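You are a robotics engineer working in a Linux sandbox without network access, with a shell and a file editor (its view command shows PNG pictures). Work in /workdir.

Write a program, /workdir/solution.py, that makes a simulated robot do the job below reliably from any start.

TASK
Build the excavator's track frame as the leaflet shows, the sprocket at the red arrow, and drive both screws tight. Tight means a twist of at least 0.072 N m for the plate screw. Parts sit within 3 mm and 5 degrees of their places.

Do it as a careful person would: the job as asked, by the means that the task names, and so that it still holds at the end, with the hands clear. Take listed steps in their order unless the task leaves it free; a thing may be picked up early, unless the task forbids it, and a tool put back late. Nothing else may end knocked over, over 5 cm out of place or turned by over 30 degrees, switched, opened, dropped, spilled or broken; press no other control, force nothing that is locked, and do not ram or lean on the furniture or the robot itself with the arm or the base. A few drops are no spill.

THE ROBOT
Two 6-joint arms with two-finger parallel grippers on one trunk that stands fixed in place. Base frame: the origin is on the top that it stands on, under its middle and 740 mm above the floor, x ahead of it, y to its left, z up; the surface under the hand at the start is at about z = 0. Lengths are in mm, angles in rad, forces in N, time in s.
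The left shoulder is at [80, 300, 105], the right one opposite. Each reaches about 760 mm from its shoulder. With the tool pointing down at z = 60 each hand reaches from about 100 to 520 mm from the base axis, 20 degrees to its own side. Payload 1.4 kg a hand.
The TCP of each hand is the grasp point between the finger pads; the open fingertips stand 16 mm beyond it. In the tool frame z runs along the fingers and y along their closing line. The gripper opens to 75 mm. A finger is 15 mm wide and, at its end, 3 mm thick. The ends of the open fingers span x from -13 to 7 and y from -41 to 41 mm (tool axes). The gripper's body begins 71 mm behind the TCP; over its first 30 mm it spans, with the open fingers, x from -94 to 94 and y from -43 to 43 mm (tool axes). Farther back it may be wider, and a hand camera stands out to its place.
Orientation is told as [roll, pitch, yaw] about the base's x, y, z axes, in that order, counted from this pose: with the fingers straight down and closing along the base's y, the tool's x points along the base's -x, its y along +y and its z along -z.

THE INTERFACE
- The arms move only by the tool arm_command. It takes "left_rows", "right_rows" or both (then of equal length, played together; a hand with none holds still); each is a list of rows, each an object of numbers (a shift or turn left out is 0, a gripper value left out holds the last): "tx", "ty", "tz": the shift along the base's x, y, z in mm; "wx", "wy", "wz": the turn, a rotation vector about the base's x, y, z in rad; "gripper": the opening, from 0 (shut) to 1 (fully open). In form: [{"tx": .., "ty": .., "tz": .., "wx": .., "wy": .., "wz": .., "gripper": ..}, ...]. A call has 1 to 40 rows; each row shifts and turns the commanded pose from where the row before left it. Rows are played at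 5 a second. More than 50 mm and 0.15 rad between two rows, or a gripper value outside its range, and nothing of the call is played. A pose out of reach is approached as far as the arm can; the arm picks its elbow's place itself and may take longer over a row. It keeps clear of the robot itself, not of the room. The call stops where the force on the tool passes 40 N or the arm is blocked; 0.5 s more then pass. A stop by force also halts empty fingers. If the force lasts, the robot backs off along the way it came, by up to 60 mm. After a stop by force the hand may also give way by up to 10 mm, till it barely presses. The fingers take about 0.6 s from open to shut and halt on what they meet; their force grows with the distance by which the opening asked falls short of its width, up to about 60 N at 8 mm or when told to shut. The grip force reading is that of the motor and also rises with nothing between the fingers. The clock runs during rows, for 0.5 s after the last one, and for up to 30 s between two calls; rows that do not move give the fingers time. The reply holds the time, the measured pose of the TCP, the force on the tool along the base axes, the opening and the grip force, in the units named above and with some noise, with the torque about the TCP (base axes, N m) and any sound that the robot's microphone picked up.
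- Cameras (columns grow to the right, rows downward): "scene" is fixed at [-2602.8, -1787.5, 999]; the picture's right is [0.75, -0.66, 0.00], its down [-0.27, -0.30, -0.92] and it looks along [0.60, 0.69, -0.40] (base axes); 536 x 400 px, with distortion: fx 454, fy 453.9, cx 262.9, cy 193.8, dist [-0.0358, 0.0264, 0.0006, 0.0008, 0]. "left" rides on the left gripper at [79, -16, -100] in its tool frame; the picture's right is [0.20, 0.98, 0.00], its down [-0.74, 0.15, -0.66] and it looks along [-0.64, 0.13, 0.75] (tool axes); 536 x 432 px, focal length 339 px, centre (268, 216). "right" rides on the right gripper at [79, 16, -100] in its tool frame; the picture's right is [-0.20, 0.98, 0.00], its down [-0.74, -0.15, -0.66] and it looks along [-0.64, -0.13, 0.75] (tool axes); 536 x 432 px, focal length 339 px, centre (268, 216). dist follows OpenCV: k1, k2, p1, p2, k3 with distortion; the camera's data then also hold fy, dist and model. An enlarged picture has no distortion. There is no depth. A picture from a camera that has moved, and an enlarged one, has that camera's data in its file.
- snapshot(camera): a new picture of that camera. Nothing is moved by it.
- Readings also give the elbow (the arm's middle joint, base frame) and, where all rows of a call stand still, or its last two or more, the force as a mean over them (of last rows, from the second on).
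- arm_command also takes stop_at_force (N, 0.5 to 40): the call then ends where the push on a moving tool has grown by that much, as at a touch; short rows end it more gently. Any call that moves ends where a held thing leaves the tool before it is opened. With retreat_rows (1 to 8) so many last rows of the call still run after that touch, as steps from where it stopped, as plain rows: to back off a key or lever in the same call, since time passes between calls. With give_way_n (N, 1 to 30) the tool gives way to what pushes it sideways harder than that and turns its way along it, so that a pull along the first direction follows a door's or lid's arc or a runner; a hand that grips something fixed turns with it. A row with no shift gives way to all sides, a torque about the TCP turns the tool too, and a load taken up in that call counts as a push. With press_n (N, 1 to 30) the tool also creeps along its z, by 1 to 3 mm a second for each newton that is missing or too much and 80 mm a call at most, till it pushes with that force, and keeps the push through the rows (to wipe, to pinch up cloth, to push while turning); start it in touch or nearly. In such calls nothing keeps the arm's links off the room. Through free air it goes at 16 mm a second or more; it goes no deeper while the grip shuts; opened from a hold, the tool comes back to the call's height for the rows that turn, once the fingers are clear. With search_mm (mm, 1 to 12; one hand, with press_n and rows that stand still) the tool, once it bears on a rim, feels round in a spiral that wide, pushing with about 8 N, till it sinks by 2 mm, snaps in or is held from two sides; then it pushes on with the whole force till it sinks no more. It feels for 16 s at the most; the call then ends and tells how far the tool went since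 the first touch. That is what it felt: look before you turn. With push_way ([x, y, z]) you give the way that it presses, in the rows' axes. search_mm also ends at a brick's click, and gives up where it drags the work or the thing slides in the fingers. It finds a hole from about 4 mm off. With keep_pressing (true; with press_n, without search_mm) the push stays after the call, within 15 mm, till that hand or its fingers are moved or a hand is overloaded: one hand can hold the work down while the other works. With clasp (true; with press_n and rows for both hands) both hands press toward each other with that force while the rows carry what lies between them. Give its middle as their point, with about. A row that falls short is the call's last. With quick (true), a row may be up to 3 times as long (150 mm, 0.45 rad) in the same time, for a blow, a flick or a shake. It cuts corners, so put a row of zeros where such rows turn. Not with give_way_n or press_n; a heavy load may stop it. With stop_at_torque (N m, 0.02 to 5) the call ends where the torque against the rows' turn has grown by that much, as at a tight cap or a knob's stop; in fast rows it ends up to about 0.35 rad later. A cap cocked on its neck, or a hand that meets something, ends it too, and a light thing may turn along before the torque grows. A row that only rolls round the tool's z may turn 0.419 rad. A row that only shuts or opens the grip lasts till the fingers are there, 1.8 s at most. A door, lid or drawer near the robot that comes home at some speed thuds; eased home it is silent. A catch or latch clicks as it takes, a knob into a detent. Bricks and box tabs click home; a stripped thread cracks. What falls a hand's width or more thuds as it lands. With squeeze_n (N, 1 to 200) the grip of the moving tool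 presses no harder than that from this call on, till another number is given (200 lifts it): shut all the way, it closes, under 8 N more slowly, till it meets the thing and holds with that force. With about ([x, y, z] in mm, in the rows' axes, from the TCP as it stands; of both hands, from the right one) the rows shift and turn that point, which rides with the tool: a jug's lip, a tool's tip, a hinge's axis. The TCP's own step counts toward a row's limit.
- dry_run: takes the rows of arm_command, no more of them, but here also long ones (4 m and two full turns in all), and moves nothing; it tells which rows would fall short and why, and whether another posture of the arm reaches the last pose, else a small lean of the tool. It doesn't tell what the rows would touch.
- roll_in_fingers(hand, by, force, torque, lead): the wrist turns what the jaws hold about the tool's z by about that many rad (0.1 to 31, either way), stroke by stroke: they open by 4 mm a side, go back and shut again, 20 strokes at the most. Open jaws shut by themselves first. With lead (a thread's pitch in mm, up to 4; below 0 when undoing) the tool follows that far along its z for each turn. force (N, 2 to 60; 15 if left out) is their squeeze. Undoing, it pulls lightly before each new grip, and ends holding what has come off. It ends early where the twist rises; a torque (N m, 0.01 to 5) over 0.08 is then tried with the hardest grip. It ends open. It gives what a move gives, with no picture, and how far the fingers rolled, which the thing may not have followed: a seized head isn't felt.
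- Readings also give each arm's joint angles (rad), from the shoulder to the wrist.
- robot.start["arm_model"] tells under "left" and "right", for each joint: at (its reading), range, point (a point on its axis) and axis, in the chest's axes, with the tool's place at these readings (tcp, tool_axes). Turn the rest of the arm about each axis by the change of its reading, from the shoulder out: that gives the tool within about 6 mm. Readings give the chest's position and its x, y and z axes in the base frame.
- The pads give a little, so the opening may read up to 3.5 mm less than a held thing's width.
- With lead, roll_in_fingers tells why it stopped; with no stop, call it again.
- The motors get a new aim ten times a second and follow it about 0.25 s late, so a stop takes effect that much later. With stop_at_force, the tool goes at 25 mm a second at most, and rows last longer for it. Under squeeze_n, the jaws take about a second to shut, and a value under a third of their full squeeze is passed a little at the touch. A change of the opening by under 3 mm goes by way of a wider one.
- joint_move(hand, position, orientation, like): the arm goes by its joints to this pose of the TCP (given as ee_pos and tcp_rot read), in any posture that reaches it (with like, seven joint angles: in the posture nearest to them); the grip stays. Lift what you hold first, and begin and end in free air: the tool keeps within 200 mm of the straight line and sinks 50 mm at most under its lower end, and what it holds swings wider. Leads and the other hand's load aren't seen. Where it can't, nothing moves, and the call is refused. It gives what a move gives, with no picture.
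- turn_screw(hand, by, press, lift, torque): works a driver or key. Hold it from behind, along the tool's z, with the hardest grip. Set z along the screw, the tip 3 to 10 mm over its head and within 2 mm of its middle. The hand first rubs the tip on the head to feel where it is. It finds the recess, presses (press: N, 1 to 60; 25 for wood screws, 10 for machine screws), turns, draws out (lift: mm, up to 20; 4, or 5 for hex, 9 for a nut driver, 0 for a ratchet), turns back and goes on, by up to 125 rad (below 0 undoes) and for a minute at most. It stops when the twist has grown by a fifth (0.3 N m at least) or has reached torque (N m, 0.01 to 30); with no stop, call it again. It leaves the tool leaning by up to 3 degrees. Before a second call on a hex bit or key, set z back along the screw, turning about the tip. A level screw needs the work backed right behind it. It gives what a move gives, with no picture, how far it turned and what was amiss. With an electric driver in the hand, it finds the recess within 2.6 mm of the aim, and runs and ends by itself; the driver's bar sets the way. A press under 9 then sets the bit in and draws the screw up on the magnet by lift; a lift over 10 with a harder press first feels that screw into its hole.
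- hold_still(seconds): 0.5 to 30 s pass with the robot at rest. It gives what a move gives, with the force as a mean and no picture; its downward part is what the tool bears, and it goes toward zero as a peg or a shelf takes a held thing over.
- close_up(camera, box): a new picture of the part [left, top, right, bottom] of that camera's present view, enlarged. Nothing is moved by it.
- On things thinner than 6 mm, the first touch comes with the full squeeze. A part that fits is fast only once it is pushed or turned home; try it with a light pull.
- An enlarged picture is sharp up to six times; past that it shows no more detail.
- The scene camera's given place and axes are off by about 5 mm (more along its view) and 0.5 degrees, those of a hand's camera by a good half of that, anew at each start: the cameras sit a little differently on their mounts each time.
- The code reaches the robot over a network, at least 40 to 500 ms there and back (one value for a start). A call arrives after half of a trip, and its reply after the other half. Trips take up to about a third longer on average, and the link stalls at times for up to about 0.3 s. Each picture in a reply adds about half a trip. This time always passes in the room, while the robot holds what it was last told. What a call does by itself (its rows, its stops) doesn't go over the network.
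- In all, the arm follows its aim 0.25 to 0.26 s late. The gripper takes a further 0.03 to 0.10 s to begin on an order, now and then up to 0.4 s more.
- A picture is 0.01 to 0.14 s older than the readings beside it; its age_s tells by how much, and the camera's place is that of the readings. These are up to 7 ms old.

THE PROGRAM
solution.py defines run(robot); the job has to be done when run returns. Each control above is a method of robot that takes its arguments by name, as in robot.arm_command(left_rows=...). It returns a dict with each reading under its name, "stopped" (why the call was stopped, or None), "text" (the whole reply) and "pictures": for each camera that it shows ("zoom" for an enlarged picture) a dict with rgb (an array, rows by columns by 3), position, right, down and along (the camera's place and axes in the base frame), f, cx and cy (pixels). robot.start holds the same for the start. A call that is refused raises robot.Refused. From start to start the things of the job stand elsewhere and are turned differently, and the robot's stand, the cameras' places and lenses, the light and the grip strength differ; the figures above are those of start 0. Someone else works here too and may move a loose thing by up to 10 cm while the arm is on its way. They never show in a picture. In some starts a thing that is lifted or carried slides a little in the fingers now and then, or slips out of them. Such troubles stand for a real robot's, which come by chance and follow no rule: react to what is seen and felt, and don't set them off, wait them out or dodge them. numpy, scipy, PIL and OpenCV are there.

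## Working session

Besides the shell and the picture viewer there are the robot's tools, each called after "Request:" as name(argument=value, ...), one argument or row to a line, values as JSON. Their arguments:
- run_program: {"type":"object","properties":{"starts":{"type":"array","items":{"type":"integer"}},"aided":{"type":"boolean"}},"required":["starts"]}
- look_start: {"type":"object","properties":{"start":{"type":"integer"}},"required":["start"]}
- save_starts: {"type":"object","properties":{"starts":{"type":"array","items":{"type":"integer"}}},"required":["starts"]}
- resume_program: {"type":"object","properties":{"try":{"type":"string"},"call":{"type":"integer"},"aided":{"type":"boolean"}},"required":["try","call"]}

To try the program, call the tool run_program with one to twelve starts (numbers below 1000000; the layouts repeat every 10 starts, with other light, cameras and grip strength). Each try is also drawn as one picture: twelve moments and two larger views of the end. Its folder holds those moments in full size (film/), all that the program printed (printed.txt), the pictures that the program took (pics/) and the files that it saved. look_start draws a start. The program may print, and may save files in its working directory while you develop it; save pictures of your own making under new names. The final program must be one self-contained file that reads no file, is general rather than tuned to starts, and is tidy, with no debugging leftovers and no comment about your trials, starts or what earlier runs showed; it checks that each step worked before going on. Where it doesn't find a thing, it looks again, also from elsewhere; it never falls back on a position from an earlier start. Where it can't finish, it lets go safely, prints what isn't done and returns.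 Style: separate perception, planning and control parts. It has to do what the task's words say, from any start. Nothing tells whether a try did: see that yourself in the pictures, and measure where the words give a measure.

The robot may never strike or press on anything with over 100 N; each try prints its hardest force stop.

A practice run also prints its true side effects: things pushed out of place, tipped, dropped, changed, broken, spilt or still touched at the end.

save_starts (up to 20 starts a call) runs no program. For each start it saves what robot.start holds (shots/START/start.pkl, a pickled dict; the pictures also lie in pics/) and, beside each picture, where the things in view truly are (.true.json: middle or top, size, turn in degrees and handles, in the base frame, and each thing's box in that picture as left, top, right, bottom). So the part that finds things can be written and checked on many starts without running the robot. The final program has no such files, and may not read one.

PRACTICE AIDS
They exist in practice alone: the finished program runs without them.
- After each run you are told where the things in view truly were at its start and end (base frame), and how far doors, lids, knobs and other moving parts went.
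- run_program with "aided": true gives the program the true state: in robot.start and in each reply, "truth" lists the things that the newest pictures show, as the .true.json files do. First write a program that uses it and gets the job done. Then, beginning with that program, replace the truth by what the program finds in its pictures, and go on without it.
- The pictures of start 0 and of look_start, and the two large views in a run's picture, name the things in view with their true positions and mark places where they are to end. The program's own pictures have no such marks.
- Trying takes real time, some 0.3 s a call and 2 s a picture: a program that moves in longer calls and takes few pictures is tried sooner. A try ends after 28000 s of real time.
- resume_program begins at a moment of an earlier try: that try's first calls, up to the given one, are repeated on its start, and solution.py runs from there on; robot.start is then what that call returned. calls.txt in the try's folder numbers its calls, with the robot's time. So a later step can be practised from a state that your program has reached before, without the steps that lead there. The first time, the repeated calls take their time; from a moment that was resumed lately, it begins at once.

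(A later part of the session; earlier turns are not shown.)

```bash
cd /workdir; cat src/f_plan.py
```

```text
from e_scene import *
# ======================================================================================================
# Planning: room for the arm, its ways, its grasps and the places to look from
# ======================================================================================================

TRAVEL_LEVEL = 75.0
ROOMY, REACH = 35.0, 680.0
BEST_MERIT, FAIR_MERIT, POOR_MERIT, LEAST_MERIT = 21.0, 6.0, -8.0, -22.0
TILT_COST, RELAY_COST = 14.0, 5.0
LEEWAYS = (1.0, 6.0, 12.0)
TILTS = (0, 0.15, -0.15, 0.3, -0.3, 0.45, -0.45, 0.6, -0.6, 0.75)
TILTS_AT_FALLEN = (0.7, 0.6, 0.8)
COARSE_TILTS = (0, 0.3, -0.3, 0.6, -0.6)
SIDES = np.radians(np.arange(-120, 121, 15))
PLATE_OPENING, SCREW_OPENING = 72.0, 17.0
FOLDED = np.array([0.0, -0.3, 1.5, 1.48, np.pi / 2, 0.0])
TUCKED = np.array([0.0, -0.36, 2.19, 1.31, np.pi / 2, 0.0])
PARKED = FOLDED + (-0.8, 0, 0, 0, 0, 0)
NEAR_OVERLOOKS = [np.array([azimuth, -0.3, 1.5, 1.48, 0.965, 1.9]) for azimuth in (-1.6, -1.05, -0.5, 0.05, 0.55, 1.0)]
FAR_OVERLOOKS = ([np.array([azimuth, -0.3, 1.5, 1.1, 0.965, 1.9]) for azimuth in (0.3, -0.3, -0.9)]
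                 + [np.array([azimuth, -0.3, 1.5, 1.48, 2.18, -1.9]) for azimuth in (-0.9, -0.3, 0.3)])
MAST = [(0, 0, 50, 105)] + [(0.35 * (130 - top), 0, 26, top) for top in range(160, 640, 60)]
ARM_BASE = np.array([(0, 0, 45, 130)] + [(0, y, 41, 55) for y in np.linspace(-62, 62, 9)])
FINGER_BALLS = np.array([(-3.5, 1.7, 14, 2), (3, 1.7, 14, 2), (-13, 2.3, 6, 2.5), (-4, 2.3, 6, 2.5), (3, 2.3, 6, 2.5),
                         (-20, 4, -8, 4), (-8, 4, -8, 4), (2, 4, -8, 4), (-24, 8, -24, 9), (-3, 8, -24, 9),
                         (-32, 12, -42, 13), (-7, 12, -42, 13)] + [(x, 12, -62, 14) for x in (-7, -29, -50, -71)])
BODY_BALLS = np.array([(x, y, -81, 16) for x in (-6, -28, -50, -72) for y in (-30, 0, 30)]
                      + [(-68, 0, -100, 20), (-43, 0, -110, 33), (-43, 0, -140, 33), (-43, 0, -170, 36),
                         (10, 5, -125, 14), (35, 9, -121, 14), (60, 13, -117, 14), (85, 16, -110, 20)], float)
LINK_BALLS = [(1, 0.6, 32), (2, 0, 40), (2, 0.25, 32), (2, 0.5, 32), (2, 0.75, 32), (3, 0, 40), (4, 0, 38)]


def finger_balls(opening):
    return np.vstack([(FINGER_BALLS + (0, opening / 2, 0, 0)) * (1, side, 1, 1) for side in (-1, 1)])


def placed_balls(place, balls):
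    return np.column_stack([apply(place, balls[:, :3]), balls[:, 3]])


def balls_at(points, radius):
    return np.column_stack([points, np.full(len(points), radius)])


def arm_balls(arm, q, opening, load=()):
    """Balls (x, y, z, radius) that fill the fingers, the load (given in the tool's frame), the hand and the arm."""
    reading, points, _ = arm.forward(q + arm.errors[arm.OFFSET])
    base = arm.base_error()
    body = BODY_BALLS * (1, np.sign(arm.given_mount[1, 3]), 1, 1)
    hand = np.vstack([finger_balls(opening), np.reshape(load, (-1, 4)), body])
    links = [(*apply(base, points[i] + part * (points[i + 1] - points[i])), radius) for i, part, radius in LINK_BALLS]
    return np.vstack([placed_balls(base @ reading, hand), links])


def load_balls(shape, held):
    """Balls that fill what the hand holds, in the tool's frame."""
    if shape is PLATE:
        return balls_at(apply(held, sheet_rim(25) + 2 * UP), 3.0)
    return [(*apply(held, UP * shape.height / 2), min(np.hypot(shape.radius, shape.height / 2), 20))]


def robot_hulls(postures):
    """Convex sets of points that cover the mast and, for each (arm, q), that arm up to its wrist."""
    cube = Convex.box(*[(-40, 40)] * 3).corners
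    hulls = [Cylinder(58, 0, 110).hull] + [Cylinder(34, top - 65, top, x, y).hull for x, y, _, top in MAST[1:6]]
    for arm, q in postures:
        joints = arm.forward(q)[1]
        hulls += [Convex.box((-44, 44), (-110, 110), (0, 8)).corners + arm.base, Cylinder(48, 0, 140).hull + arm.base,
                  np.vstack([cube + joints[1], cube + joints[2]])]
    return hulls


def gap_to(balls, columns):
    """The least gap between the balls and upright columns (x, y, radius, top), up to 80 mm."""
    low, high = balls[:, :2].min(0) - 200, balls[:, :2].max(0) + 200
    columns = columns[np.all((columns[:, :2] > low) & (columns[:, :2] < high), axis=1)]
    across = np.hypot(balls[:, :1] - columns[:, 0], balls[:, 1:2] - columns[:, 1]) - columns[:, 2]
    above = balls[:, 2:3] - columns[:, 3]
    gaps = np.where((across > 0) & (above > 0), np.hypot(across, above), np.maximum(across, above)) - balls[:, 3:]
    return float(gaps.min(initial=80))


def clearance(balls, columns):
    """The least gap between the balls and the columns or, behind the fingers, the table."""
    large = balls[balls[:, 3] > 12]
    return float((large[:, 2] - large[:, 3]).min(initial=gap_to(balls, columns)))


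def body_columns(arm):
    """The mast and the place of the other arm."""
    return np.array(MAST + [(arm.base[0], -arm.base[1], 115, 400)])


def leeway(arm, postures):
    """How far (mm) the tool may stray before the robot stops it for its own body's sake; it is asked where that is near."""
    for q in postures:
        balls = arm_balls(arm, q, 0)
        if arm.radius(balls[0]) < 270 or gap_to(balls, body_columns(arm)) < 45:
            return arm.leeway(postures[0], postures[-1])
    return LEEWAYS[-1]


def keeps_clear(arm, postures):
    return leeway(arm, postures) >= LEEWAYS[1]


def plan_ways(arm, start, goal, opening, columns, load=()):
    """Lists of joint readings that lead to the goal clear of the columns: the plain and roomy ones first."""
    def room(q):
        """The fingers' place and the arm's gap to other things."""
        balls = arm_balls(arm, q, opening, load)
        return *balls[0, :3], min(clearance(balls, columns), (balls[:, 2] - balls[:, 3]).min() - 15)

    def drawn(q, posture, part):
        return q + part * (posture - q) * (0, 1, 1, 1, 1, 0)

    ways = [[], [drawn((start + goal) / 2, FOLDED, 0.4)]]
    ways += [[drawn(start, posture, part), drawn(goal, posture, part)]
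             for posture, part in ((FOLDED, 0.25), (FOLDED, 0.5), (FOLDED, 1), (TUCKED, 0.5), (TUCKED, 1))]
    ways += [[drawn(q, posture, part) for q in (start, np.r_[azimuth, goal[1:5], roll], goal)]
             for posture, part in ((FOLDED, 0.4), (FOLDED, 1), (TUCKED, 1))
             for azimuth, roll in ((start[0], goal[5]), (goal[0], start[5]), (start[0], 0), (goal[0], 0))]
    ways += [[drawn(start, first, 1), drawn(q, first, 1), drawn(q, second, 1), drawn(goal, second, 1)]
             for first, second, q in ((FOLDED, TUCKED, np.r_[1.0, goal[1:]]), (TUCKED, FOLDED, np.r_[1.0, start[1:]]))]
    ends, cramped = np.array([room(start), room(goal)]), []
    for way in (way + [goal] for way in ways):
        rooms = np.array([room(q) for a, b in zip([start] + way, way)
                          for q in np.linspace(a, b, int(np.abs(b - a).max() / 0.06) + 3)[1:-1]])
        from_ends = np.linalg.norm(rooms[:, None, :3] - ends[:, :3], axis=2)
        wanted = (ends[:, 3] - 0.3 * np.abs(ends[:, 3]) + 0.15 * from_ends).min(1, initial=ROOMY)
        if (spare := (rooms[:, 3] - wanted).min()) > 0:
            yield way
        elif rooms[:, 3].min() > ends[:, 3].min(initial=6) - 4:
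            cramped.append((spare, way))
    yield from (way for _, way in sorted(cramped, key=lambda item: -item[0]))


@dataclass
class Grasp:
    """A pose and opening of the tool at a thing, the joint readings above and at it, its gap to others, and its merit."""
    tool: np.ndarray
    opening: float
    postures: list
    gap: float
    merit: float


def tips_at(point, rotation):
    return pose(np.asarray(point) - rotation @ FINGERTIP, rotation)


def lowest_corner(tool):
    """The level of the fingers' lowest corner."""
    return apply(tool, [(5, 0, 16), (-5.5, 0, 16), (-15, 0, 6)])[:, 2].min()


def raised_to(tool, level):
    """The tool's pose straight above, with the fingertips at that level."""
    return shifted(tool, (level - apply(tool, FINGERTIP)[2]) * UP)


def above(arm, tool):
    """The joint readings straight above that pose, at the travel level or as near to it as the arm reaches."""
    postures = (arm.solve(raised_to(tool, TRAVEL_LEVEL - less)) for less in range(0, 35, 4))
    return next((q for q in postures if q is not None), None)


def judge_grasp(arm, tool, opening, columns, lift=TRAVEL_LEVEL):
    """The grasp with its merit, or None where the arm can't come straight down to it from the lift level."""
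    low = arm.solve(tool)
    high = None if low is None else arm.solve(raised_to(tool, lift), low)
    if high is None:
        return None
    gap = min(clearance(arm_balls(arm, low + part * (high - low), opening), columns) for part in (0, 0.3, 1))
    slack = min(np.minimum(q - arm.low, arm.high - q).min() for q in (low, high))
    merit = (2 * min(gap, 6) + 0.5 * min(gap, 15) - TILT_COST * (np.pi - lean_of(tool)) - 1.2 * abs(low[5])
             + 10 * min(slack, 0.15) - 12 * sum(np.abs(low - q).max() < 0.3 for q in arm.failed))
    return Grasp(tool, opening, [high, low], gap, merit) if gap > -3 else None


def best_of(options):
    return max(filter(None, options), key=lambda option: option.merit, default=None)


def best_grasp(arm, grasps):
    """The best of these grasps once the leeway that the robot leaves them is counted in, or None."""
    best = None
    for grasp in sorted(filter(None, grasps), key=lambda grasp: -grasp.merit):
        if best and best.merit >= grasp.merit:
            break
        if room := leeway(arm, grasp.postures):
            grasp.merit -= np.interp(room, LEEWAYS, (35, 7, 0))
            best = best_of([best, grasp])
    return best


def plan_grasp(arm, point, tilt, opening, columns, roll=0.0):
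    """The best grasp at that tilt and sideways roll with the fingertips at that point, or None."""
    tools = [tips_at(point, hand_rotation(arm.azimuth(point) + side, tilt) @ turn((roll, 0, 0))) for side in SIDES]
    return best_grasp(arm, [judge_grasp(arm, tool, opening, columns) for tool in tools])


def pick_opening(shape):
    return shape.grip_width + 14


def release_opening(shape):
    return shape.grip_width + 8


def upright_angles(held):
    """The tilt and the roll of the hand at which a part that it holds so stands upright."""
    return np.arctan2(-held[:2, 2], -held[2, 2])


def grip_pose(thing, rotation):
    """Where the tool, turned so, takes hold of a standing or a fallen part."""
    shape = thing.shape
    if not thing.lies:
        return tips_at(apply(thing.pose, UP * shape.grip_level), rotation)
    centre = apply(thing.pose, UP * (13.4 if shape is SCREW else shape.height / 2))
    tool = pose(centre - rotation @ (-2.0 * rotation[2, 0], 0, 13), rotation)
    return shifted(tool, max(0.0, 0.8 - lowest_corner(tool)) * UP)


def top_heading(part):
    """The direction in which the top of a fallen part points."""
    return float(np.arctan2(part[1, 2], part[0, 2]))


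def plan_pick(arm, thing, tilt, columns):
    """The best grasp that picks a part up, or None; at a fallen part a positive tilt swings the tips toward its foot."""
    opening = pick_opening(thing.shape)
    if not thing.lies:
        return plan_grasp(arm, apply(thing.pose, UP * thing.shape.grip_level), tilt, opening, columns)
    rotations = hand_rotation(top_heading(thing.pose), -tilt), hand_rotation(top_heading(thing.pose) + np.pi, tilt)
    return best_grasp(arm, [judge_grasp(arm, grip_pose(thing, rotation), opening, columns) for rotation in rotations])


def plan_put(arm, load, foot, columns, lean=0.0):
    """The best grasp that sets the load with its foot at that point, upright to within lean, or None."""
    angles = upright_angles(load.pose)
    tilt, roll = angles - np.clip(angles, -lean, lean)
    if abs(tilt) > 0.85:
        return None
    return plan_grasp(arm, foot + load.shape.grip_level * UP, tilt, release_opening(load.shape), columns, roll)


def rating(*merits):
    """The merit of several grasps in a row, in which the worst counts most."""
    return (min(merits) + float(np.mean(merits))) / 2


@dataclass
class Transfer:
    """How an arm takes a part from one place to another."""
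    pick: Grasp
    put: Grasp

    @property
    def merit(self):
        return rating(self.pick.merit, self.put.merit)


def plan_transfer(arm, thing, foot, columns_there, columns_here, lean=0.0):
    """How the arm picks the part up and sets it with its foot at that point, upright to within lean; or None."""
    best = None
    for tilt in TILTS_AT_FALLEN if thing.lies else TILTS:
        if best and best.merit > BEST_MERIT - TILT_COST * abs(tilt):
            break
        pick = plan_pick(arm, thing, tilt, columns_there)
        put = pick and plan_put(arm, Thing(thing.shape, inverse(pick.tool) @ thing.pose), foot, columns_here, lean)
        best = best_of([best, put and Transfer(pick, put)])
    return best


def plan_turning(arm, thing, spot, columns):
    """How the arm lays a fallen part at that spot, turned so that it can be stood up from there; or None."""
    picks = list(filter(None, (plan_pick(arm, thing, tilt, columns) for tilt in COARSE_TILTS)))
    best = None
    for angle in np.radians(np.arange(0, 360, 30)) if picks else ():
        move = shifted(turned_about(thing.middle, turn(UP * angle)), (spot - thing.middle) * (1, 1, 0))
        onward = plan_pick(arm, Thing(thing.shape, move @ thing.pose), TILTS_AT_FALLEN[0], columns)
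        for pick in picks if onward else ():
            if put := best_grasp(arm, [judge_grasp(arm, move @ pick.tool, release_opening(thing.shape), columns)]):
                put.merit = min(put.merit, onward.merit)
                best = best_of([best, Transfer(pick, put)])
    return best


def shoving_ways(thing, columns):
    """The best few free shifts over the table that bring a part to where it has clearly more room."""
    def room(way):
        return sum(gap_to(balls_at([foot + way + level * UP], 0.0), columns) for level in (5, 100))

    def tightest(way):
        return gap_to(balls_at(np.linspace(foot, foot + way, 8) + 5 * UP, thing.column[2]), columns)

    foot = thing.middle * (1, 1, 0)
    ways = [length * heading(angle) for length in (35, 60) for angle in np.radians(np.arange(0, 360, 15))]
    return sorted((way for way in ways if tightest(way) > min(3, tightest(0) - 1) and room(way) > room(0) + 15), key=room)[-14:]


def plan_shove(arm, thing, columns):
    """How the arm's fingertips push a part over the table to where it has more room, or None."""
    radius, shoves = thing.column[2], []
    for way, side, tilt in itertools.product(shoving_ways(thing, columns), SIDES, COARSE_TILTS):
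        tool = tips_at((*thing.middle[:2], 4.5), hand_rotation(arm.azimuth(thing.middle) + side, tilt))
        for back in np.arange(radius, radius + 24, 1.5):
            behind = shifted(tool, -back * unit(way))
            if gap_to(placed_balls(behind, finger_balls(radius)), np.array([thing.column])) > 3:
                ends = [judge_grasp(arm, shifted(behind, part * way), radius, columns) for part in (0, 1.1)]
                if all(ends):
                    ends[0].merit += 0.1 * norm(way) - 0.6 * (back - radius)
                    shoves.append(Transfer(*ends))
                break
    shoves.sort(key=lambda shove: -shove.merit)
    return next((shove for shove in shoves if all(keeps_clear(arm, end.postures) for end in (shove.pick, shove.put))), None)


def plan_plate_hold(arm, plate, seat, columns):
    """The tool's pose on the side plate in which the arm can both lift it and lay it on its seat, or None."""
    options = []
    for along, end, tilt in itertools.product((0, -46, 46), (0, np.pi), (0, 0.15, -0.15, 0.3, -0.3)):
        edges = apply(plate, [(along, side * PLATE_WIDTH / 2, 0) for side in (-1, 1)])
        tips = (*edges.mean(0)[:2], max(edges[:, 2].min() - 2, 1) + 5 * abs(tilt))
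        hold = inverse(plate) @ tips_at(tips, hand_rotation(yaw_of(plate) + end, tilt))
        pair = [judge_grasp(arm, place @ hold, PLATE_OPENING, columns, place[2, 3] + 30) for place in (plate, seat)]
        if all(pair):
            options.append((sum(grasp.merit for grasp in pair) - 0.4 * abs(along), hold, pair))
    options.sort(key=lambda option: -option[0])
    return next((hold for _, hold, pair in options if all(keeps_clear(arm, grasp.postures) for grasp in pair)), None)


def plan_stroke(arm, point, columns):
    """The first and the last yaw of the longest clockwise turn of the upright hand about this point, up to 3.3 rad."""
    def free(yaw):
        grasp = judge_grasp(arm, tips_at(point, hand_rotation(yaw)), SCREW_OPENING, columns, point[2] + 18)
        return bool(grasp) and grasp.gap > -1 and keeps_clear(arm, grasp.postures)

    yaws = arm.azimuth(point) + 0.15 * np.arange(13, -14, -1)
    longest = max((list(run) for is_free, run in itertools.groupby(yaws, free) if is_free), key=len, default=[0.0])
    spare = max(0, len(longest) - 22) // 2
    return longest[spare], longest[-1 - spare]


def aimed_at(arm, point, rotation, distance, rise=0.3):
    """The tool's pose that has the point at that distance, in the part of the picture that the fingers leave free."""
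    camera = pose(rotation=rotation) @ arm.mount
    return pose(point - camera[:3, 3] - distance * unit(camera[:3, 2] - rise * camera[:3, 1]), rotation)


def plan_views(arm, points, columns, margin, distances=(170, 230, 320), lowest=TRAVEL_LEVEL):
    """Joint readings from which the camera looks at one of the points with room to spare, from many sides."""
    views = []
    turns = itertools.product(np.radians([0, -35, 35, -70, 70, -105, 105]), (0, 0.25, 0.5, -0.3), (0, -0.45, 0.45))
    for index, ((yaw, tilt, roll), distance) in enumerate(itertools.product(turns, distances)):
        point = points[index % len(points)]
        rotation = hand_rotation(arm.azimuth(point) + yaw, tilt) @ turn((roll, 0, 0))
        tool = aimed_at(arm, point, rotation, distance)
        q = arm.solve(tool, margin=0.06) if apply(tool, FINGERTIP)[2] > lowest else None
        if q is not None and clearance(arm_balls(arm, q, 0), columns) > margin:
            eye = apply(tool, arm.mount[:3, 3])
            if clearance(balls_at(np.linspace(point, eye, 12)[3:], 20.0), columns) > -10:
                views.append((q, point))
    return views


def most_telling(arm, views, work, count):
    """The few of these (q, point) views of one thing that best pin the tool down in the working postures."""
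    size = len(arm.errors)

    def lesson(q, point):
        tool = arm.real_at(q)
        distance = norm(apply(tool, arm.mount[:3, 3]) - point)
        rows = np.hstack([arm.sensitivity(arm.posture(q), tool, point), -np.eye(6)[:, [0, 1, 5]]])
        rows /= np.r_[[0.003 * distance] * 3, [0.005] * 3][:, None]
        return rows.T @ rows

    def concern(q):
        tool = arm.real_at(q)
        rows = arm.sensitivity(arm.posture(q), tool, tool[:3, 3])[2:5] * np.array([[1], [150], [150]])
        return np.pad(rows.T @ rows, (0, 3))

    lessons, concerns = [lesson(*view) for view in views], sum(concern(q) for q in work)
    certainty, chosen = np.pad(arm.certainty, (0, 3)) + 1e-6 * np.eye(size + 3), []
    left = set(range(len(views)))
    while left and len(chosen) < count:
        best = min(left, key=lambda i: np.trace(np.linalg.solve(certainty + lessons[i], concerns)))
        left.remove(best)
        if keeps_clear(arm, [views[best][0]]):
            certainty = certainty + lessons[best]
            chosen.append(views[best])
    return sorted(chosen, key=lambda view: view[0][5])


def working_postures(arm):
    """A spread of the postures in which the arm picks things up."""
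    tools = [tips_at(arm.base + radius * heading(azimuth) + 10 * UP, hand_rotation(azimuth + yaw, tilt))
             for azimuth in arm.sense * np.array([-0.6, 0.3, 1.2])
             for radius, tilt in ((170, 0), (300, 0), (420, 0), (500, 0.35)) for yaw in (-1, 0, 1)]
    return [q for q in map(arm.solve, tools) if q is not None]
```

```bash
cd /workdir; cat src/g_hand.py
```

```text
from f_plan import *
# ======================================================================================================
# Control: one hand
# ======================================================================================================

ROW_KEYS = ("tx", "ty", "tz", "wx", "wy", "wz")
STILL = np.zeros(6)
SINK = np.array([0.0, 0.0, -1.0, 0.0, 0.0, 0.0])


class Setback(Exception):
    """A step did not work out; the weight tells how much that speaks against trying again."""

    def __init__(self, complaint, weight=1):
        super().__init__(complaint)
        self.weight = weight


def as_rows(steps):
    return [dict(zip(ROW_KEYS, map(float, step))) for step in steps]


def in_limits(steps):
    """The steps, each split evenly into rows that the robot accepts."""
    counts = [int(max(norm(step[:3]) / 49, norm(step[3:]) / 0.149)) + 1 for step in steps]
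    return [step / count for step, count in zip(steps, counts) for _ in range(count)]


def steps_between(poses):
    return [difference(b, a) for a, b in zip(poses, poses[1:])]


def thinned(items, count):
    """At most so many of the items, evenly spread and ending with the last."""
    return items[::-1][::(len(items) - 1) // count + 1][::-1]


class Hand:
    """Moves one arm in the room's true coordinates, and takes its pictures.

    load is the thing between its fingers, with its pose in the tool's frame.
    """

    def __init__(self, robot, side):
        self.robot, self.side = robot, side
        self.arm = ArmModel(robot.start, side, self.leeway)
        self.focal = robot.start["pictures"][side]["f"]
        self.load = None
        self.take(robot.start)
        self.arm.mount = camera_mount(View(robot.start["pictures"][side], self.arm, self.q, self.opening))

    def take(self, reply):
        self.q = read_joints(reply, self.side)
        self.read = read_tool(reply, self.side)
        self.opening = reply[self.side + "_opening"]
        self.push = reply[self.side + "_contact_force"][2]
        self.twist = reply[self.side + "_torque"][2]

    @property
    def tool(self):
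        return self.arm.real(self.arm.posture(self.q), self.read)

    @property
    def point(self):
        """The point of the tool that is steered: the foot of its load, else its fingertips."""
        return self.load.pose[:3, 3] if self.load else FINGERTIP

    @property
    def carried(self):
        """The load's pose in the room."""
        return self.tool @ self.load.pose

    @property
    def holds(self):
        """Whether the fingers are as far apart as their load asks."""
        if not self.load:
            return False
        shape = self.load.shape
        return abs(self.opening - PLATE_WIDTH) < 5 if shape is PLATE else 2 < self.opening < 2 * shape.radius + 3

    def play(self, steps, opening=None, **options):
        """Plays rows of shifts and turns; returns whether the stop on torque that was asked for came."""
        rows = as_rows(in_limits(steps))
        if opening is not None:
            rows[0]["gripper"] = float(np.clip(opening / FULL_OPENING, 0, 1))
        for first in range(0, len(rows), 40):
            try:
                reply = self.robot.arm_command(**{self.side + "_rows": rows[first:first + 40]}, **options)
            except self.robot.Refused as refusal:
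                raise Setback(f"the {self.side} arm refused a move: {refusal}") from refusal
            self.take(reply)
            if reply["stopped"] and "stop_at_torque" in options and "torque" in reply["stopped"]:
                return True
            if reply["stopped"]:
                raise Setback(f"the {self.side} arm stopped: {reply['stopped']}")
        return False

    def readings_along(self, way):
        """The tool's readings, a row apart, on the way through these joint readings with all joints moving evenly."""
        readings = [self.read]
        for start, goal in zip([self.q] + way, way):
            steps = np.array(steps_between([self.arm.forward(q)[0] for q in np.linspace(start, goal, 9)]))
            longest = np.maximum(np.linalg.norm(steps[:, :3], axis=1) / 40, np.linalg.norm(steps[:, 3:], axis=1) / 0.12)
            readings += [self.arm.forward(q)[0] for q in np.linspace(start, goal, int(8 * longest.max()) + 2)[1:]]
        return readings

    def short_of(self, readings):
        """For each of these readings of the tool, whether the robot would fall short of it when it takes them in turn."""
        try:
            reply = self.robot.dry_run(**{self.side + "_rows": as_rows(steps_between([self.read] + readings))})
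        except self.robot.Refused:
            return np.ones(len(readings), bool)
        listed = re.search(r"fall short: row ([\d, ]+)", reply["text"])
        return np.isin(1 + np.arange(len(readings)), [int(row) for row in re.findall(r"\d+", listed[1] if listed else "")])

    def would_pass(self, way):
        """Whether the robot, which keeps its arms off its own body, would go through these joint readings."""
        return not self.short_of(thinned(self.readings_along(way)[1:], 40)).any()

    def leeway(self, high, low):
        """The most of LEEWAYS by which the robot lets the tool stray between these joint readings; 0 if it won't go there."""
        lead_in = self.readings_along([np.r_[q[0], TUCKED[1:5], q[5]] for q in (self.q, high)] + [high])
        top, bottom = self.arm.forward(high)[0], shifted(self.arm.forward(low)[0], -2 * UP)
        line = [top, nudged(top, difference(bottom, top) / 2), bottom]
        rings = [[shifted(middle, radius * heading(angle)) for middle in middles for angle in np.radians([0, 90, 180, 270])]
                 for radius, middles in zip(LEEWAYS[1:], (line[::-1], line))]
        short = self.short_of(thinned(lead_in[1:], 13) + line + rings[0] + rings[1])[-27:]
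        return max((room for room, count in zip(LEEWAYS, (3, 15, 27)) if not short[:count].any()), default=0.0)

    def swing(self, way, opening=None):
        self.play(steps_between(self.readings_along(way)) + [STILL] * 2, opening)
        if np.abs(self.q - way[-1]).max() > 0.15:
            raise Setback(f"the {self.side} arm fell short of its goal")

    def reading_for(self, tool, near=None):
        q = self.arm.solve(tool, self.q if near is None else near, margin=-0.1)
        return self.arm.reading(self.arm.posture(self.q if q is None else q), tool)

    def line(self, tool, stride=20.0):
        """Goes to a pose in a straight line, by stride mm a row."""
        whole = difference(self.reading_for(tool), self.read)
        count = int(max(norm(whole[:3]) / stride, norm(whole[3:]) / min(0.12, 0.01 * stride))) + 1
        self.play([whole / count] * count)

    def rise(self, level=TRAVEL_LEVEL, stride=10.0):
        """Lifts the fingertips straight up to that level."""
        if apply(self.tool, FINGERTIP)[2] < level - 3:
            self.line(raised_to(self.tool, level), stride)

    def draw_out(self, height):
        """Lifts by that much in short steps, steering by the readings so as not to wedge the load in its hole."""
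        target = shifted(self.read, height * UP)
        for _ in range(int(height)):
            step = 0.7 * difference(target, self.read)
            if step[2] < 1:
                break
            self.play([np.r_[np.clip(step[:2], -1.5, 1.5), 2.0, step[3:]]])

    def twirl(self, point, first, last, step=0.14, opening=None, **options):
        """Turns the upright hand, with its fingertips at that point, from one yaw to another."""
        readings, q = [], self.q
        for yaw in np.linspace(first, last, int(abs(last - first) / step) + 2):
            tool = tips_at(point, hand_rotation(yaw))
            solved = self.arm.solve(tool, q, margin=-0.1)
            q = q if solved is None else solved
            readings.append(self.arm.reading(self.arm.posture(q), tool))
        return self.play(steps_between(readings), opening, **options)

    def miss(self, tool):
        """How far the steered point is from where that pose has it."""
        return apply(tool, self.point) - apply(self.tool, self.point)

    def settle(self, tool, within=0.4, tries=8):
        """Works against friction and sag until the steered point is where that pose has it."""
        target, asked = self.reading_for(tool), self.read
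        for _ in range(tries):
            step, off = difference(target, self.read), norm(self.miss(tool))
            if off < within and norm(step[3:]) < 0.008 * max(1.0, within):
                break
            if off + norm((asked - self.read)[:3, 3]) > 16:
                raise Setback(f"the {self.side} arm is held back")
            step *= 0.8 if off > 2 else 0.6
            asked = nudged(asked, step)
            self.play([step])

    def go(self, tool, stride, within):
        self.line(tool, stride)
        self.settle(tool, within)

    def lower(self, tool, stride=3.0, lean=6.0, within=2.0):
        """Sinks straight down to a pose in short steps, steering by the readings and pausing where it has strayed.

        It gives up once lean mm of commanded way have brought it no deeper or it bears hard, and takes that push back.
        Returns the height that is left.
        """
        target, pushed, pauses = self.reading_for(tool), 0.0, 12
        while (left := -self.miss(tool)[2]) > 0.4:
            if pushed > lean or self.push > 22:
                self.play([-0.7 * max(pushed, 3.0) * SINK])
                break
            pausing = pauses > 0 and norm(self.miss(tool)[:2]) > within
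            step = 0.7 * difference(target, self.read)
            step[:2] = np.clip(step[:2], -1.5, 1.5)
            step[2] = 0.0 if pausing else -min(max(0.8 * left, 0.8), stride)
            self.play([step])
            sunk = max(0.0, left + self.miss(tool)[2])
            pushed, pauses = max(0.0, pushed - step[2] - 1.3 * sunk), pauses - pausing
        return left

    def touch_down(self, way):
        """Sinks by a millimetre at a time, for at most that way, until the hand bears lightly on something."""
        pushed = 0.0
        for _ in range(way):
            before = self.read[2, 3]
            self.play([SINK])
            pushed = max(0.0, pushed + 1 - 1.3 * (before - self.read[2, 3]))
            if pushed > 3.5 or pushed > 1.5 and self.push > 6:
                return True
        return False

    def grip(self, squeeze):
        self.play([STILL], 0, squeeze_n=squeeze)

    def open(self, opening):
        self.load = None
        self.play([STILL], opening)

    def rest(self):
        self.take(self.robot.hold_still(seconds=0.5))

    def enlarged(self, low, high):
        return self.robot.close_up(camera=self.side, box=[float(n) for n in (*low, *high)])["pictures"]["zoom"]

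    def view_of(self, picture):
        view = View(picture, self.arm, self.q, self.opening)
        self.read = view.reading
        return view

    def look(self, point=None, width=None):
        """A picture; given a point of the room, one that shows about width mm around it."""
        local = None if point is None else apply(inverse(self.tool @ self.arm.camera_on_tool), point)
        zoom = 1 if point is None else min(6.0, PICTURE_SIZE[1] * local[2] / self.focal / width)
        if zoom < 1.05:
            return self.view_of(self.robot.snapshot(camera=self.side)["pictures"][self.side])
        half = PICTURE_SIZE / zoom / 2
        middle = np.clip(local[:2] / local[2] * self.focal + PICTURE_SIZE / 2, half, PICTURE_SIZE - half)
        return self.view_of(self.enlarged(middle - half, middle + half))

    def look_sharply(self):
        """The camera's whole view in twice the detail."""
        half = PICTURE_SIZE / 2
        tiles = [[self.enlarged(half * (x, y), half * (x + 1, y + 1)) for x in (0, 1)] for y in (0, 1)]
        return self.view_of(dict(tiles[0][0], rgb=np.vstack([np.hstack([tile["rgb"] for tile in row]) for row in tiles])))
```

```bash
cd /workdir; cat src/h_bench.py
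```

```text
from g_hand import *
# ======================================================================================================
# Control: getting about over the bench and keeping track of what stands on it
# ======================================================================================================


class Bench:
    """What is known of the things on the table."""

    def __init__(self):
        self.frame = self.plate = self.rest = None
        self.loose, self.filled, self.screwed, self.plate_on = [], [], {}, False
        self.map, self.accounted, self.mistaken = TableMap(), [], []
        self.clutter = np.zeros((0, 4))

    @property
    def sheets(self):
        return [sheet for sheet in (self.frame, self.plate) if sheet]

    def lacking(self):
        """The shapes of which too few are known."""
        needed = [seat.shape for seat in SEATS if seat not in self.filled] + [SCREW] * (len(POSTS) - len(self.screwed))
        known = [thing.shape for thing in self.loose]
        return [shape for shape in PARTS if known.count(shape) < needed.count(shape)]

    def fill(self, seat):
        self.filled.append(seat)
        self.frame.shape = Frame(self.filled)

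    def note(self, sheet, place):
        """Notes where the frame or the plate lies; once the plate is on, the frame goes with it."""
        sheet.pose = place
        if self.plate_on:
            self.frame.pose = levelled(place, 0.0)

    def forget(self, point):
        """Takes the loose part at that point off the list."""
        self.loose = [thing for thing in self.loose if norm((thing.middle - point)[:2]) > 8]

    def remap(self):
        self.accounted += [thing.hull for thing in self.loose + self.sheets]
        self.clutter = self.map.clutter(self.accounted)

    def columns(self, without=None, plate=True):
        """All that stands on the table as upright columns, except for the one at the given point."""
        columns = [thing.column for thing in self.loose]
        if self.frame:
            columns += [(*apply(self.frame.pose, (pin.x, pin.y, 0))[:2], pin.radius, pin.top + 1) for pin in self.frame.shape.solids]
            columns += [(*apply(self.frame.pose, (*post, 0))[:2], SCREW.radius, 42) for post in self.screwed]
            columns += [(x, y, 4, SHEET) for x, y, _ in apply(self.frame.pose, sheet_rim(10) * (0.97, 0.86, 1))]
        if self.plate and plate:
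            columns += [(x, y, 10, z + PLATE_THICKNESS) for x, y, z in apply(self.plate.pose, sheet_rim(12) * (0.93, 0.64, 1))]
        if self.rest is not None:
            columns += [(*apply(self.rest, (x, 0, 0))[:2], 21, REST_LEVEL) for x in range(-45, 46, 15)]
        columns = np.reshape(columns, (-1, 4))
        if without is not None:
            columns = columns[np.linalg.norm(columns[:, :2] - without[:2], axis=1) > 3]
        return np.vstack([columns, self.clutter, MAST])

    def free_spots(self, radius):
        """Points of the bare table that have this much room around them."""
        roomy = morph(self.map.bare, cv2.MORPH_ERODE, 2 * radius / MAP_CELL)
        points, columns = MAP[::6, ::6][roomy[::6, ::6]], self.columns()
        gaps = np.hypot(points[:, :1] - columns[:, 0], points[:, 1:2] - columns[:, 1]) - columns[:, 2]
        return points[gaps.min(1) > radius]


class Scout:
    """Takes the arms from place to place, calibrates them and finds things."""

    def __init__(self, robot):
        self.hands = [Hand(robot, "right"), Hand(robot, "left")]
        self.bench = Bench()
        self.colours = {}

    @property
    def ready(self):
        """The hands that have been calibrated."""
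        return [hand for hand in self.hands if hand in self.colours]

    def columns(self, hand, without=None, plate=True):
        """What is in this hand's way while the other one is parked."""
        other = self.hands[hand is self.hands[0]].arm
        balls = arm_balls(other, PARKED, 0)[-len(BODY_BALLS) - len(LINK_BALLS):]
        arm = balls[:, [0, 1, 3, 2]] + np.outer(balls[:, 3], (0, 0, 0, 1))
        return np.vstack([self.bench.columns(without, plate), arm] + [ARM_BASE + (*each.arm.base, 0) for each in self.hands])

    def unfold(self):
        for hand in self.hands:
            hand.swing([np.r_[hand.q[0], FOLDED[1:]], PARKED], 0)

    def park(self, but=None):
        for hand in self.hands:
            if hand is not but and np.abs(hand.q - PARKED).max() > 0.1:
                self.swing(hand, PARKED)

    def make_ready(self, hand, opening):
        """Parks the other arm and sets the fingers, as the robot judges a move by how both stand now."""
        self.park(but=hand)
        if not hand.load and abs(hand.opening - opening) > 2:
            hand.open(opening)

    def travel(self, hand, q, opening=None):
        self.park(but=hand)
        self.swing(hand, q, opening)

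    def swing(self, hand, q, opening=None):
        if q is None:
            raise Setback(f"the {hand.side} arm doesn't reach there")
        load = load_balls(hand.load.shape, hand.load.pose) if hand.load else ()
        opening = None if hand.load else opening
        ways = plan_ways(hand.arm, hand.q, q, max(hand.opening, opening or 0), self.columns(hand), load)
        way = next(filter(hand.would_pass, ways), None)
        if way is None:
            raise Setback(f"the {hand.side} arm has no free way")
        hand.swing(way, opening)

    def look_from(self, hand, q, point=None, width=None):
        self.travel(hand, q, 0)
        hand.rest()
        return hand.look(point, width)

    def overlook(self, hand, q, sharply=False):
        """A picture from high above, and the hulls of the robot in it."""
        self.travel(hand, q, 0)
        hand.rest()
        return hand.look_sharply() if sharply else hand.look(), robot_hulls([(each.arm, each.q) for each in self.hands])

    def prepare(self, hand):
        """Shows a hand the table and calibrates its arm by the arms' feet, the frame and the side plate."""
        bench, sightings, unmeasured = self.bench, [], []
        pictures = [self.overlook(hand, q) for q in NEAR_OVERLOOKS]
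        colour = TableColour([view for view, _ in pictures])
        for view, _ in pictures:
            sightings += self.landmarks(view, colour, unmeasured)
        for q in FAR_OVERLOOKS:
            if not (bench.frame and (bench.plate or bench.rest is not None)):
                pictures.append(self.overlook(hand, q))
                sightings += self.landmarks(pictures[-1][0], colour, unmeasured)
        learn(hand.arm, sightings, unmeasured)
        for view, hulls in pictures:
            view.update()
            bench.map.add(Overview(view, colour, hulls))
        bench.remap()
        for sheet, count in zip(bench.sheets[bench.plate_on:], (8, 5) if unmeasured else (5, 5)):
            points = [apply(sheet.pose, (x, 0, 5)) for x in (0, -50, 50, 20, -20)]
            views = plan_views(hand.arm, points, self.columns(hand), 35)
            for q, point in most_telling(hand.arm, views, working_postures(hand.arm), count):
                with suppress(Setback):
                    view = self.look_from(hand, q, point, 240)
                    fit = fit_sheet_freely(view, sheet.shape, sheet.pose)
                    if fit.share > 0.7:
                        sightings.append(Sighting(view, sheet, fit))
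            learn(hand.arm, sightings, unmeasured)
        bench.remap()
        self.colours[hand] = colour

    def landmarks(self, view, colour, unmeasured):
        """The sightings in a picture from above; sheets that are found for the first time join the unmeasured."""
        bench, sightings = self.bench, []
        for shape, fit in find_sheets(view, colour) if not bench.filled else []:
            name, level = ("frame", 0.0) if shape is FRAME else ("plate", REST_LEVEL)
            if getattr(bench, name) is None:
                setattr(bench, name, Thing(shape, levelled(fit.pose, level)))
                unmeasured.append(getattr(bench, name))
            if norm(difference(fit.pose, getattr(bench, name).pose) * (1, 1, 0, 0, 0, 300)) < 90:
                sightings.append(Sighting(view, getattr(bench, name), fit))
        for thing in [Thing(ARM_FOOT, pose(hand.arm.base)) for hand in self.hands] + bench.sheets[-1:] * bool(bench.filled):
            if len(view.outline(thing.shape, thing.pose)[0]) > 30:
                fit = fit_sheet_freely(view, thing.shape, thing.pose)
                if fit.share > 0.85 and fit.count > 30:
                    sightings.append(Sighting(view, thing, fit))
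        return sightings

    def scan(self, hand, q):
        """Brings what is known of the loose parts up to date with what is seen from there."""
        bench = self.bench
        view, hulls = self.overlook(hand, q, sharply=True)
        overview = Overview(view, self.colours[hand], hulls)
        bench.map.add(overview)
        scale = view.eye[2] / view.f
        sheets = [sheet.hull for sheet in bench.sheets]
        odd, clear = overview.odd_pixels(sheets), overview.open_to_view() & ~covered(view, sheets, 3 / scale)
        for thing in list(bench.loose):
            there = covered(view, [thing.hull])
            if there.any() and clear[there].all() and view.in_picture(view.pixels(thing.hull)).all() and not odd[there].any():
                bench.loose.remove(thing)
        odd &= ~covered(view, [thing.hull for thing in bench.loose] + bench.mistaken, 6 / scale)
        while spot := thickest_spot(view, odd):
            pixel, patch = spot
            odd_point = view.on_level(pixel, 10)
            thing = None
            if min(each.arm.radius(odd_point) for each in self.hands) < REACH:
                close = hand.look(odd_point, 100)
                thing = identify(close, overview.colour, close.pixels(odd_point), 8 + 0.6 * scale * patch.sum() ** 0.5)
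            if thing and all(norm((thing.middle - other.middle)[:2]) > 8 for other in bench.loose):
                bench.loose.append(thing)
                explained = covered(view, [thing.hull], 6 / scale)
                patch = explained if (explained & patch).any() else patch
            odd &= ~patch

    def take_stock(self, shapes, near=None):
        """Looks over the table until all parts of these shapes that are still needed are known, beginning near that point."""
        def distance(hand, q):
            return 0 if near is None else norm((hand.arm.real_at(q)[:3, 3] - near)[:2])

        for hand in sorted(self.hands, key=lambda hand: near is not None and (hand not in self.ready, hand.arm.radius(near))):
            for overlooks in (NEAR_OVERLOOKS[::-1], FAR_OVERLOOKS[::-1]):
                for q in sorted(overlooks, key=lambda q: distance(hand, q)):
                    if set(shapes) & set(self.bench.lacking()):
                        if hand not in self.ready:
                            self.prepare(hand)
                        self.scan(hand, q)
        self.bench.remap()

    def looks_at(self, hand, point, distance):
        """Pictures of that point from about that far, each from another side."""
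        views = plan_views(hand.arm, [point], self.columns(hand), 25, (distance, 0.75 * distance))
        for q, _ in views[:3] + views[3::7]:
            with suppress(Setback):
                if keeps_clear(hand.arm, [q]):
                    yield self.look_from(hand, q)

    def stations(self, hand, point):
        """Has the hand see a point from where it is, if that is over it, and then from two other sides."""
        if norm((hand.tool[:3, 3] - point)[:2]) < 40:
            yield
        hand.rise()
        yield from itertools.islice(self.looks_at(hand, point, 170), 2)

    def find_again(self, hand, sheet):
        """Measures where the frame or the plate lies after it may have been moved."""
        level = sheet.pose[2, 3]
        for view in itertools.islice(self.looks_at(hand, sheet.pose[:3, 3], 320), 4):
            guess = search(view, sheet.shape, levelled(sheet.pose, level), 115, np.radians(np.arange(-40, 41, 2.5)), level=True)[0]
            fits = [fit_sheet_freely(view, sheet.shape, guess)]
            fits += [fit for shape, fit in find_sheets(view, self.colours[hand]) if shape.name == sheet.shape.name]
            fit = max(fits, key=lambda fit: fit.share * fit.count)
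            if fit.share > 0.65 and fit.count > 60:
                return self.bench.note(sheet, fit.pose if sheet.shape is PLATE else levelled(fit.pose, 0.0))
        raise Setback(f"the {sheet.shape.name} isn't to be seen")
```

```bash
cd /workdir; sed -n 1,300p src/i_job.py
```

```text
from h_bench import *
# ======================================================================================================
# Control: picking parts up and getting them to where they belong
# ======================================================================================================


def poised(load, tool, foot, axis=UP):
    """The pose close to that of the tool in which the load stands along the axis with its foot at that point."""
    return upright(tool @ load.pose, foot, axis) @ inverse(load.pose)


class Mode(Enum):
    DIRECT = "carried straight to its place"
    RELAY = "carried to a spot on the way there"
    SHOVE = "pushed out of a place where it can't be gripped"


@dataclass
class Route:
    """What a hand does next to get a part to its place."""
    hand: Hand
    thing: Thing
    transfer: Transfer
    merit: float
    mode: Mode = Mode.DIRECT


class Handler(Scout):
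    """Picks loose parts up, sets them down and hands them on from arm to arm."""

    def __init__(self, robot):
        super().__init__(robot)
        self.hand, self.grasp, self.last_place = self.hands[0], None, None
        self.setbacks_with_load = 0

    def approach(self, hand, grasp):
        self.hand, self.grasp = hand, grasp
        self.travel(hand, grasp.postures[0], grasp.opening)

    def reach_for(self, hand, thing, grasp):
        """Brings the hand down to a grasp at a part, following what the camera shows; returns the correction."""
        shape, plate, correction = thing.shape, self.bench.plate, pose()
        turns = np.radians(np.arange(-24, 25, 6)) if thing.lies else shape.turns
        self.last_place = thing.middle
        self.approach(hand, grasp)
        self.bench.forget(thing.middle)
        for height, reach, within in ((45, 20, 3.0), (6, 4, 0.5)):
            middle = thing.middle
            hand.go(raised_to(correction @ grasp.tool, thing.hull[:, 2].max() + height), 12, within)
            view = hand.look(middle, 2 * (max(shape.radius, 12 * thing.lies) + reach) + 25)
            fit = fit_lying([view], shape, thing.pose, reach, turns, [(PLATE, plate.pose)] if plate else [])
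            if not fit.good:
                raise Setback(f"the {shape.name} isn't where it was seen")
            swing = turn(UP * (top_heading(fit.pose) - top_heading(thing.pose)) * thing.lies)
            thing.pose = fit.pose if thing.lies else upright(fit.pose, fit.pose[:3, 3])
            correction = shifted(turned_about(middle, swing), thing.middle - middle) @ correction
        left = hand.lower(correction @ grasp.tool)
        if left > 3:
            raise Setback(f"something is in the way at the {shape.name}")
        if left < -1.5:
            hand.settle(correction @ grasp.tool, 1.8)
        return correction

    def pick(self, hand, thing, grasp):
        self.reach_for(hand, thing, grasp)
        held = inverse(hand.tool) @ thing.pose
        held[1, 3] = 0
        hand.grip(55 if thing.shape is SCREW else 30)
        hand.load, self.setbacks_with_load = Thing(thing.shape, held), 0
        if not hand.holds:
            raise Setback(f"the fingers missed the {thing.shape.name}")
        if thing.shape is SCREW and not thing.lies:
            hand.draw_out(SCREW_LENGTH)
        hand.rise()

    def shove(self, hand, thing, transfer):
        """Pushes a part over the table; it then has to be found anew."""
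        correction = self.reach_for(hand, thing, transfer.pick)
        first, last = correction @ transfer.pick.tool, correction @ transfer.put.tool
        hand.line(last, 4)
        hand.line(shifted(last, 6 * unit((first - last)[:3, 3]) + 2 * UP), 4)
        hand.rise(stride=6)

    def measure_load(self, hand, others=(), keep_depth=False):
        """Measures how the part sits between the fingers; returns the picture."""
        shape = hand.load.shape
        view = hand.look(apply(hand.carried, UP * shape.height / 3), 2 * shape.radius + 34)
        fit = fit_held(view, shape, hand.carried, others)
        if not fit.good:
            raise Setback(f"the {shape.name} isn't seen between the fingers")
        seen = at_distance(fit.pose, view.eye, norm(hand.carried[:3, 3] - view.eye)) if keep_depth else fit.pose
        hand.load.pose = inverse(view.tool) @ seen
        return view

    def set_down(self, hand, grasp):
        """Sets the load on the table at that grasp; it then has to be found anew."""
        def aim(height):
            return shifted(grasp.tool, (height - apply(grasp.tool @ load.pose, load.shape.hull)[:, 2].min()) * UP)

        load = hand.load
        self.approach(hand, grasp)
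        hand.go(aim(8), 10, 1.0)
        hand.lower(aim(-0.5), lean=3.0)
        self.last_place = hand.carried[:3, 3]
        hand.open(pick_opening(load.shape))
        hand.rise(stride=6)

    def spots(self, near):
        """Free places on the table where a part can be left for either arm, the handiest first."""
        spots = self.bench.free_spots(38)
        reach = [np.abs(np.linalg.norm(spots - hand.arm.base, axis=1) - 330) for hand in self.ready]
        return spots[np.argsort(np.max(reach, axis=0) + 0.1 * np.linalg.norm(spots - near, axis=1))][:90:3]

    def put_aside(self, hand):
        """Leaves the load on a free place, standing if it can."""
        for lean, spot in itertools.product((hand.load.shape.safe_lean, np.pi), self.spots(hand.carried[:3, 3])):
            if put := plan_put(hand.arm, hand.load, spot, self.columns(hand), lean):
                return self.set_down(hand, put)
        raise Setback(f"there is no place to leave the {hand.load.shape.name}")

    def transfer(self, hand, thing, foot, lean=0.0):
        if hand.arm.radius(thing.middle) > REACH:
            return None
        self.make_ready(hand, pick_opening(thing.shape))
        return plan_transfer(hand.arm, thing, foot, self.columns(hand, thing.middle), self.columns(hand, foot), lean)

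    def direct_route(self, things, foot):
        """The best route that brings one of these parts straight to that point, or None."""
        best = None
        for hand in self.ready:
            if not (best and best.merit > FAIR_MERIT):
                transfers = [(thing, self.transfer(hand, thing, foot)) for thing in things]
                best = best_of([best] + [Route(hand, thing, way, way.merit) for thing, way in transfers if way])
        return best

    def relay_route(self, things, foot):
        """The best route that first leaves one of these parts where it is taken on from more easily, or None."""
        self.park()
        best, spots = None, self.spots(foot)
        onward = ((spot, self.direct_route([Thing(things[0].shape, pose(spot))], foot)) for spot in spots[:12])
        for spot, route in itertools.islice(((spot, route) for spot, route in onward if route), 4):
            for hand, thing in itertools.product(self.ready, things):
                if way := self.transfer(hand, thing, spot, thing.shape.safe_lean * thing.lies):
                    best = best_of([best, Route(hand, thing, way, rating(way.merit, route.merit) - RELAY_COST, Mode.RELAY)])
            if best and best.merit > FAIR_MERIT - RELAY_COST:
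                break
        for spot, hand, thing in itertools.product(spots[:8], self.ready, things):
            if thing.lies and not (best and best.merit > FAIR_MERIT - 2 * RELAY_COST):
                way = plan_turning(hand.arm, thing, spot, self.columns(hand, thing.middle))
                best = best_of([best, way and Route(hand, thing, way, way.merit - 2 * RELAY_COST, Mode.RELAY)])
        return best

    def shoving_route(self, things):
        """The best route that pushes one of these parts to where it has more room, or None."""
        best = None
        for hand, thing in itertools.product(self.ready, things):
            if not (best and best.merit > FAIR_MERIT) and hand.arm.radius(thing.middle) < REACH:
                self.make_ready(hand, thing.column[2])
                if way := plan_shove(hand.arm, thing, self.columns(hand, thing.middle)):
                    best = best_of([best, Route(hand, thing, way, way.merit, Mode.SHOVE)])
        return best

    def route(self, things, foot):
        """The best route for one of these parts, or None; the second arm is called in where the first has no fair one."""
        best = self.direct_route(things, foot)
        if not (best and best.merit > FAIR_MERIT):
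            best = best_of([best, self.relay_route(things, foot)])
        if not (best and best.merit > FAIR_MERIT - RELAY_COST) and len(self.ready) < len(self.hands):
            self.prepare(self.hands[1])
            return self.route(things, foot)
        if not (best and best.merit > POOR_MERIT):
            best = best_of([best, self.shoving_route(things)])
        return best if best and best.merit > LEAST_MERIT else None

    def follow(self, route):
        if route.mode is Mode.SHOVE:
            return self.shove(route.hand, route.thing, route.transfer)
        self.pick(route.hand, route.thing, route.transfer.pick)
        if route.mode is Mode.RELAY:
            self.set_down(route.hand, route.transfer.put)

    def fetch(self, shape, foot):
        """Gets a part of that shape into a hand, over that point; returns the hand and the grasp that sets it there."""
        bench = self.bench
        for _ in range(7):
            if load := self.hand.load:
                usable = load.shape is shape and self.setbacks_with_load < 3
                if put := usable and plan_put(self.hand.arm, load, foot, self.columns(self.hand, foot)):
                    self.approach(self.hand, put)
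                    return self.hand, put
                self.put_aside(self.hand)
            self.take_stock([shape], self.last_place)
            things = [thing for thing in bench.loose if thing.shape is shape]
            if not things:
                bench.mistaken.clear()
                raise Setback(f"no {shape.name} is to be seen", weight=3)
            if route := self.route(things, foot):
                self.follow(route)
            else:
                bench.mistaken += [thing.hull for thing in things]
                bench.loose = [thing for thing in bench.loose if thing not in things]
        raise Setback(f"no {shape.name} can be brought to its place", weight=2)


# ======================================================================================================
# The job
# ======================================================================================================

PATIENCE = 8


class Builder(Handler):
    """Takes the leaflet's steps in their order."""

    def steps(self):
        """Each step as its name and the function that takes it."""
        yield "finding the frame and the parts", self.survey
        for number, seat in enumerate(SEATS, 1):
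            yield f"fitting part {number} ({seat.shape.name})", partial(self.mount, seat)
        yield "laying the side plate on", self.lay_plate
        for number, post in enumerate(POSTS, 1):
            yield f"setting screw {number}", partial(self.set_screw, post)
        for number, post in enumerate(POSTS, 1):
            yield f"driving screw {number}", partial(self.drive_screw, post)
        yield "trying screw 1 once more", partial(self.drive_screw, POSTS[0])

    def build(self):
        """Takes all steps; returns the names of those that aren't done."""
        steps = list(self.steps())
        while steps and self.persist(*steps[0]):
            steps.pop(0)
        self.withdraw()
        return [name for name, _ in steps]

    def persist(self, name, step):
        patience = PATIENCE
        while patience > 0:
            try:
                if patience < PATIENCE:
                    self.recover()
                step()
                self.grasp = None
                return True
            except Setback as setback:
                print(f"Setback in {name}: {setback}")
                patience -= setback.weight
        return False

    def free_hands(self):
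        """Opens fingers that are down and hold nothing, and lifts both hands."""
        for hand in self.hands:
            hand.rest()
            if not hand.holds and apply(hand.tool, FINGERTIP)[2] < TRAVEL_LEVEL - 10:
                hand.open(min(hand.opening + 6, FULL_OPENING))
            hand.load = hand.load if hand.holds else None
            hand.rise(stride=5)

    def recover(self):
        """Gets clear after a setback, and looks where the frame and the plate are now."""
        bench = self.bench
        if self.grasp:
            self.hand.arm.failed.append(self.grasp.postures[-1])
        self.grasp = None
        if self.hand.load:
            self.last_place = self.hand.carried[:3, 3]
            self.setbacks_with_load += 1
            if self.hand.load.shape is PLATE:
                bench.plate = Thing(PLATE, levelled(self.hand.carried, REST_LEVEL))
        self.free_hands()
        if self.hand.load and self.hand.load.shape is PLATE:
            bench.plate = None
        if self.hand in self.ready:
            for sheet in bench.sheets[bench.plate_on:]:
                self.find_again(self.hand, sheet)

    def withdraw(self):
        """Leaves what a hand still holds on the table, and parks both arms."""
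        with suppress(Setback):
            self.free_hands()
            if self.hand.load and self.hand.load.shape is PLATE:
                self.lay_plate_down(self.hand, self.bench.rest)
            elif self.hand.load:
                self.put_aside(self.hand)
        with suppress(Setback):
            self.park()

    def survey(self):
        if not self.ready:
            self.unfold()
        for hand in self.hands:
            if len(self.bench.sheets) < 2 or not self.ready:
                self.prepare(hand)
        if len(self.bench.sheets) < 2:
            raise Setback("the frame or the side plate isn't to be seen")
        self.take_stock(PARTS)

    def measure(self, hand, sheet, close=None):
        """Measures the frame or the plate under the hand, in a wide picture and a close one from the same place."""
        others = [(hand.load.shape, hand.carried)] if hand.load else []
        views = [hand.look()] + [close] * bool(close)
```

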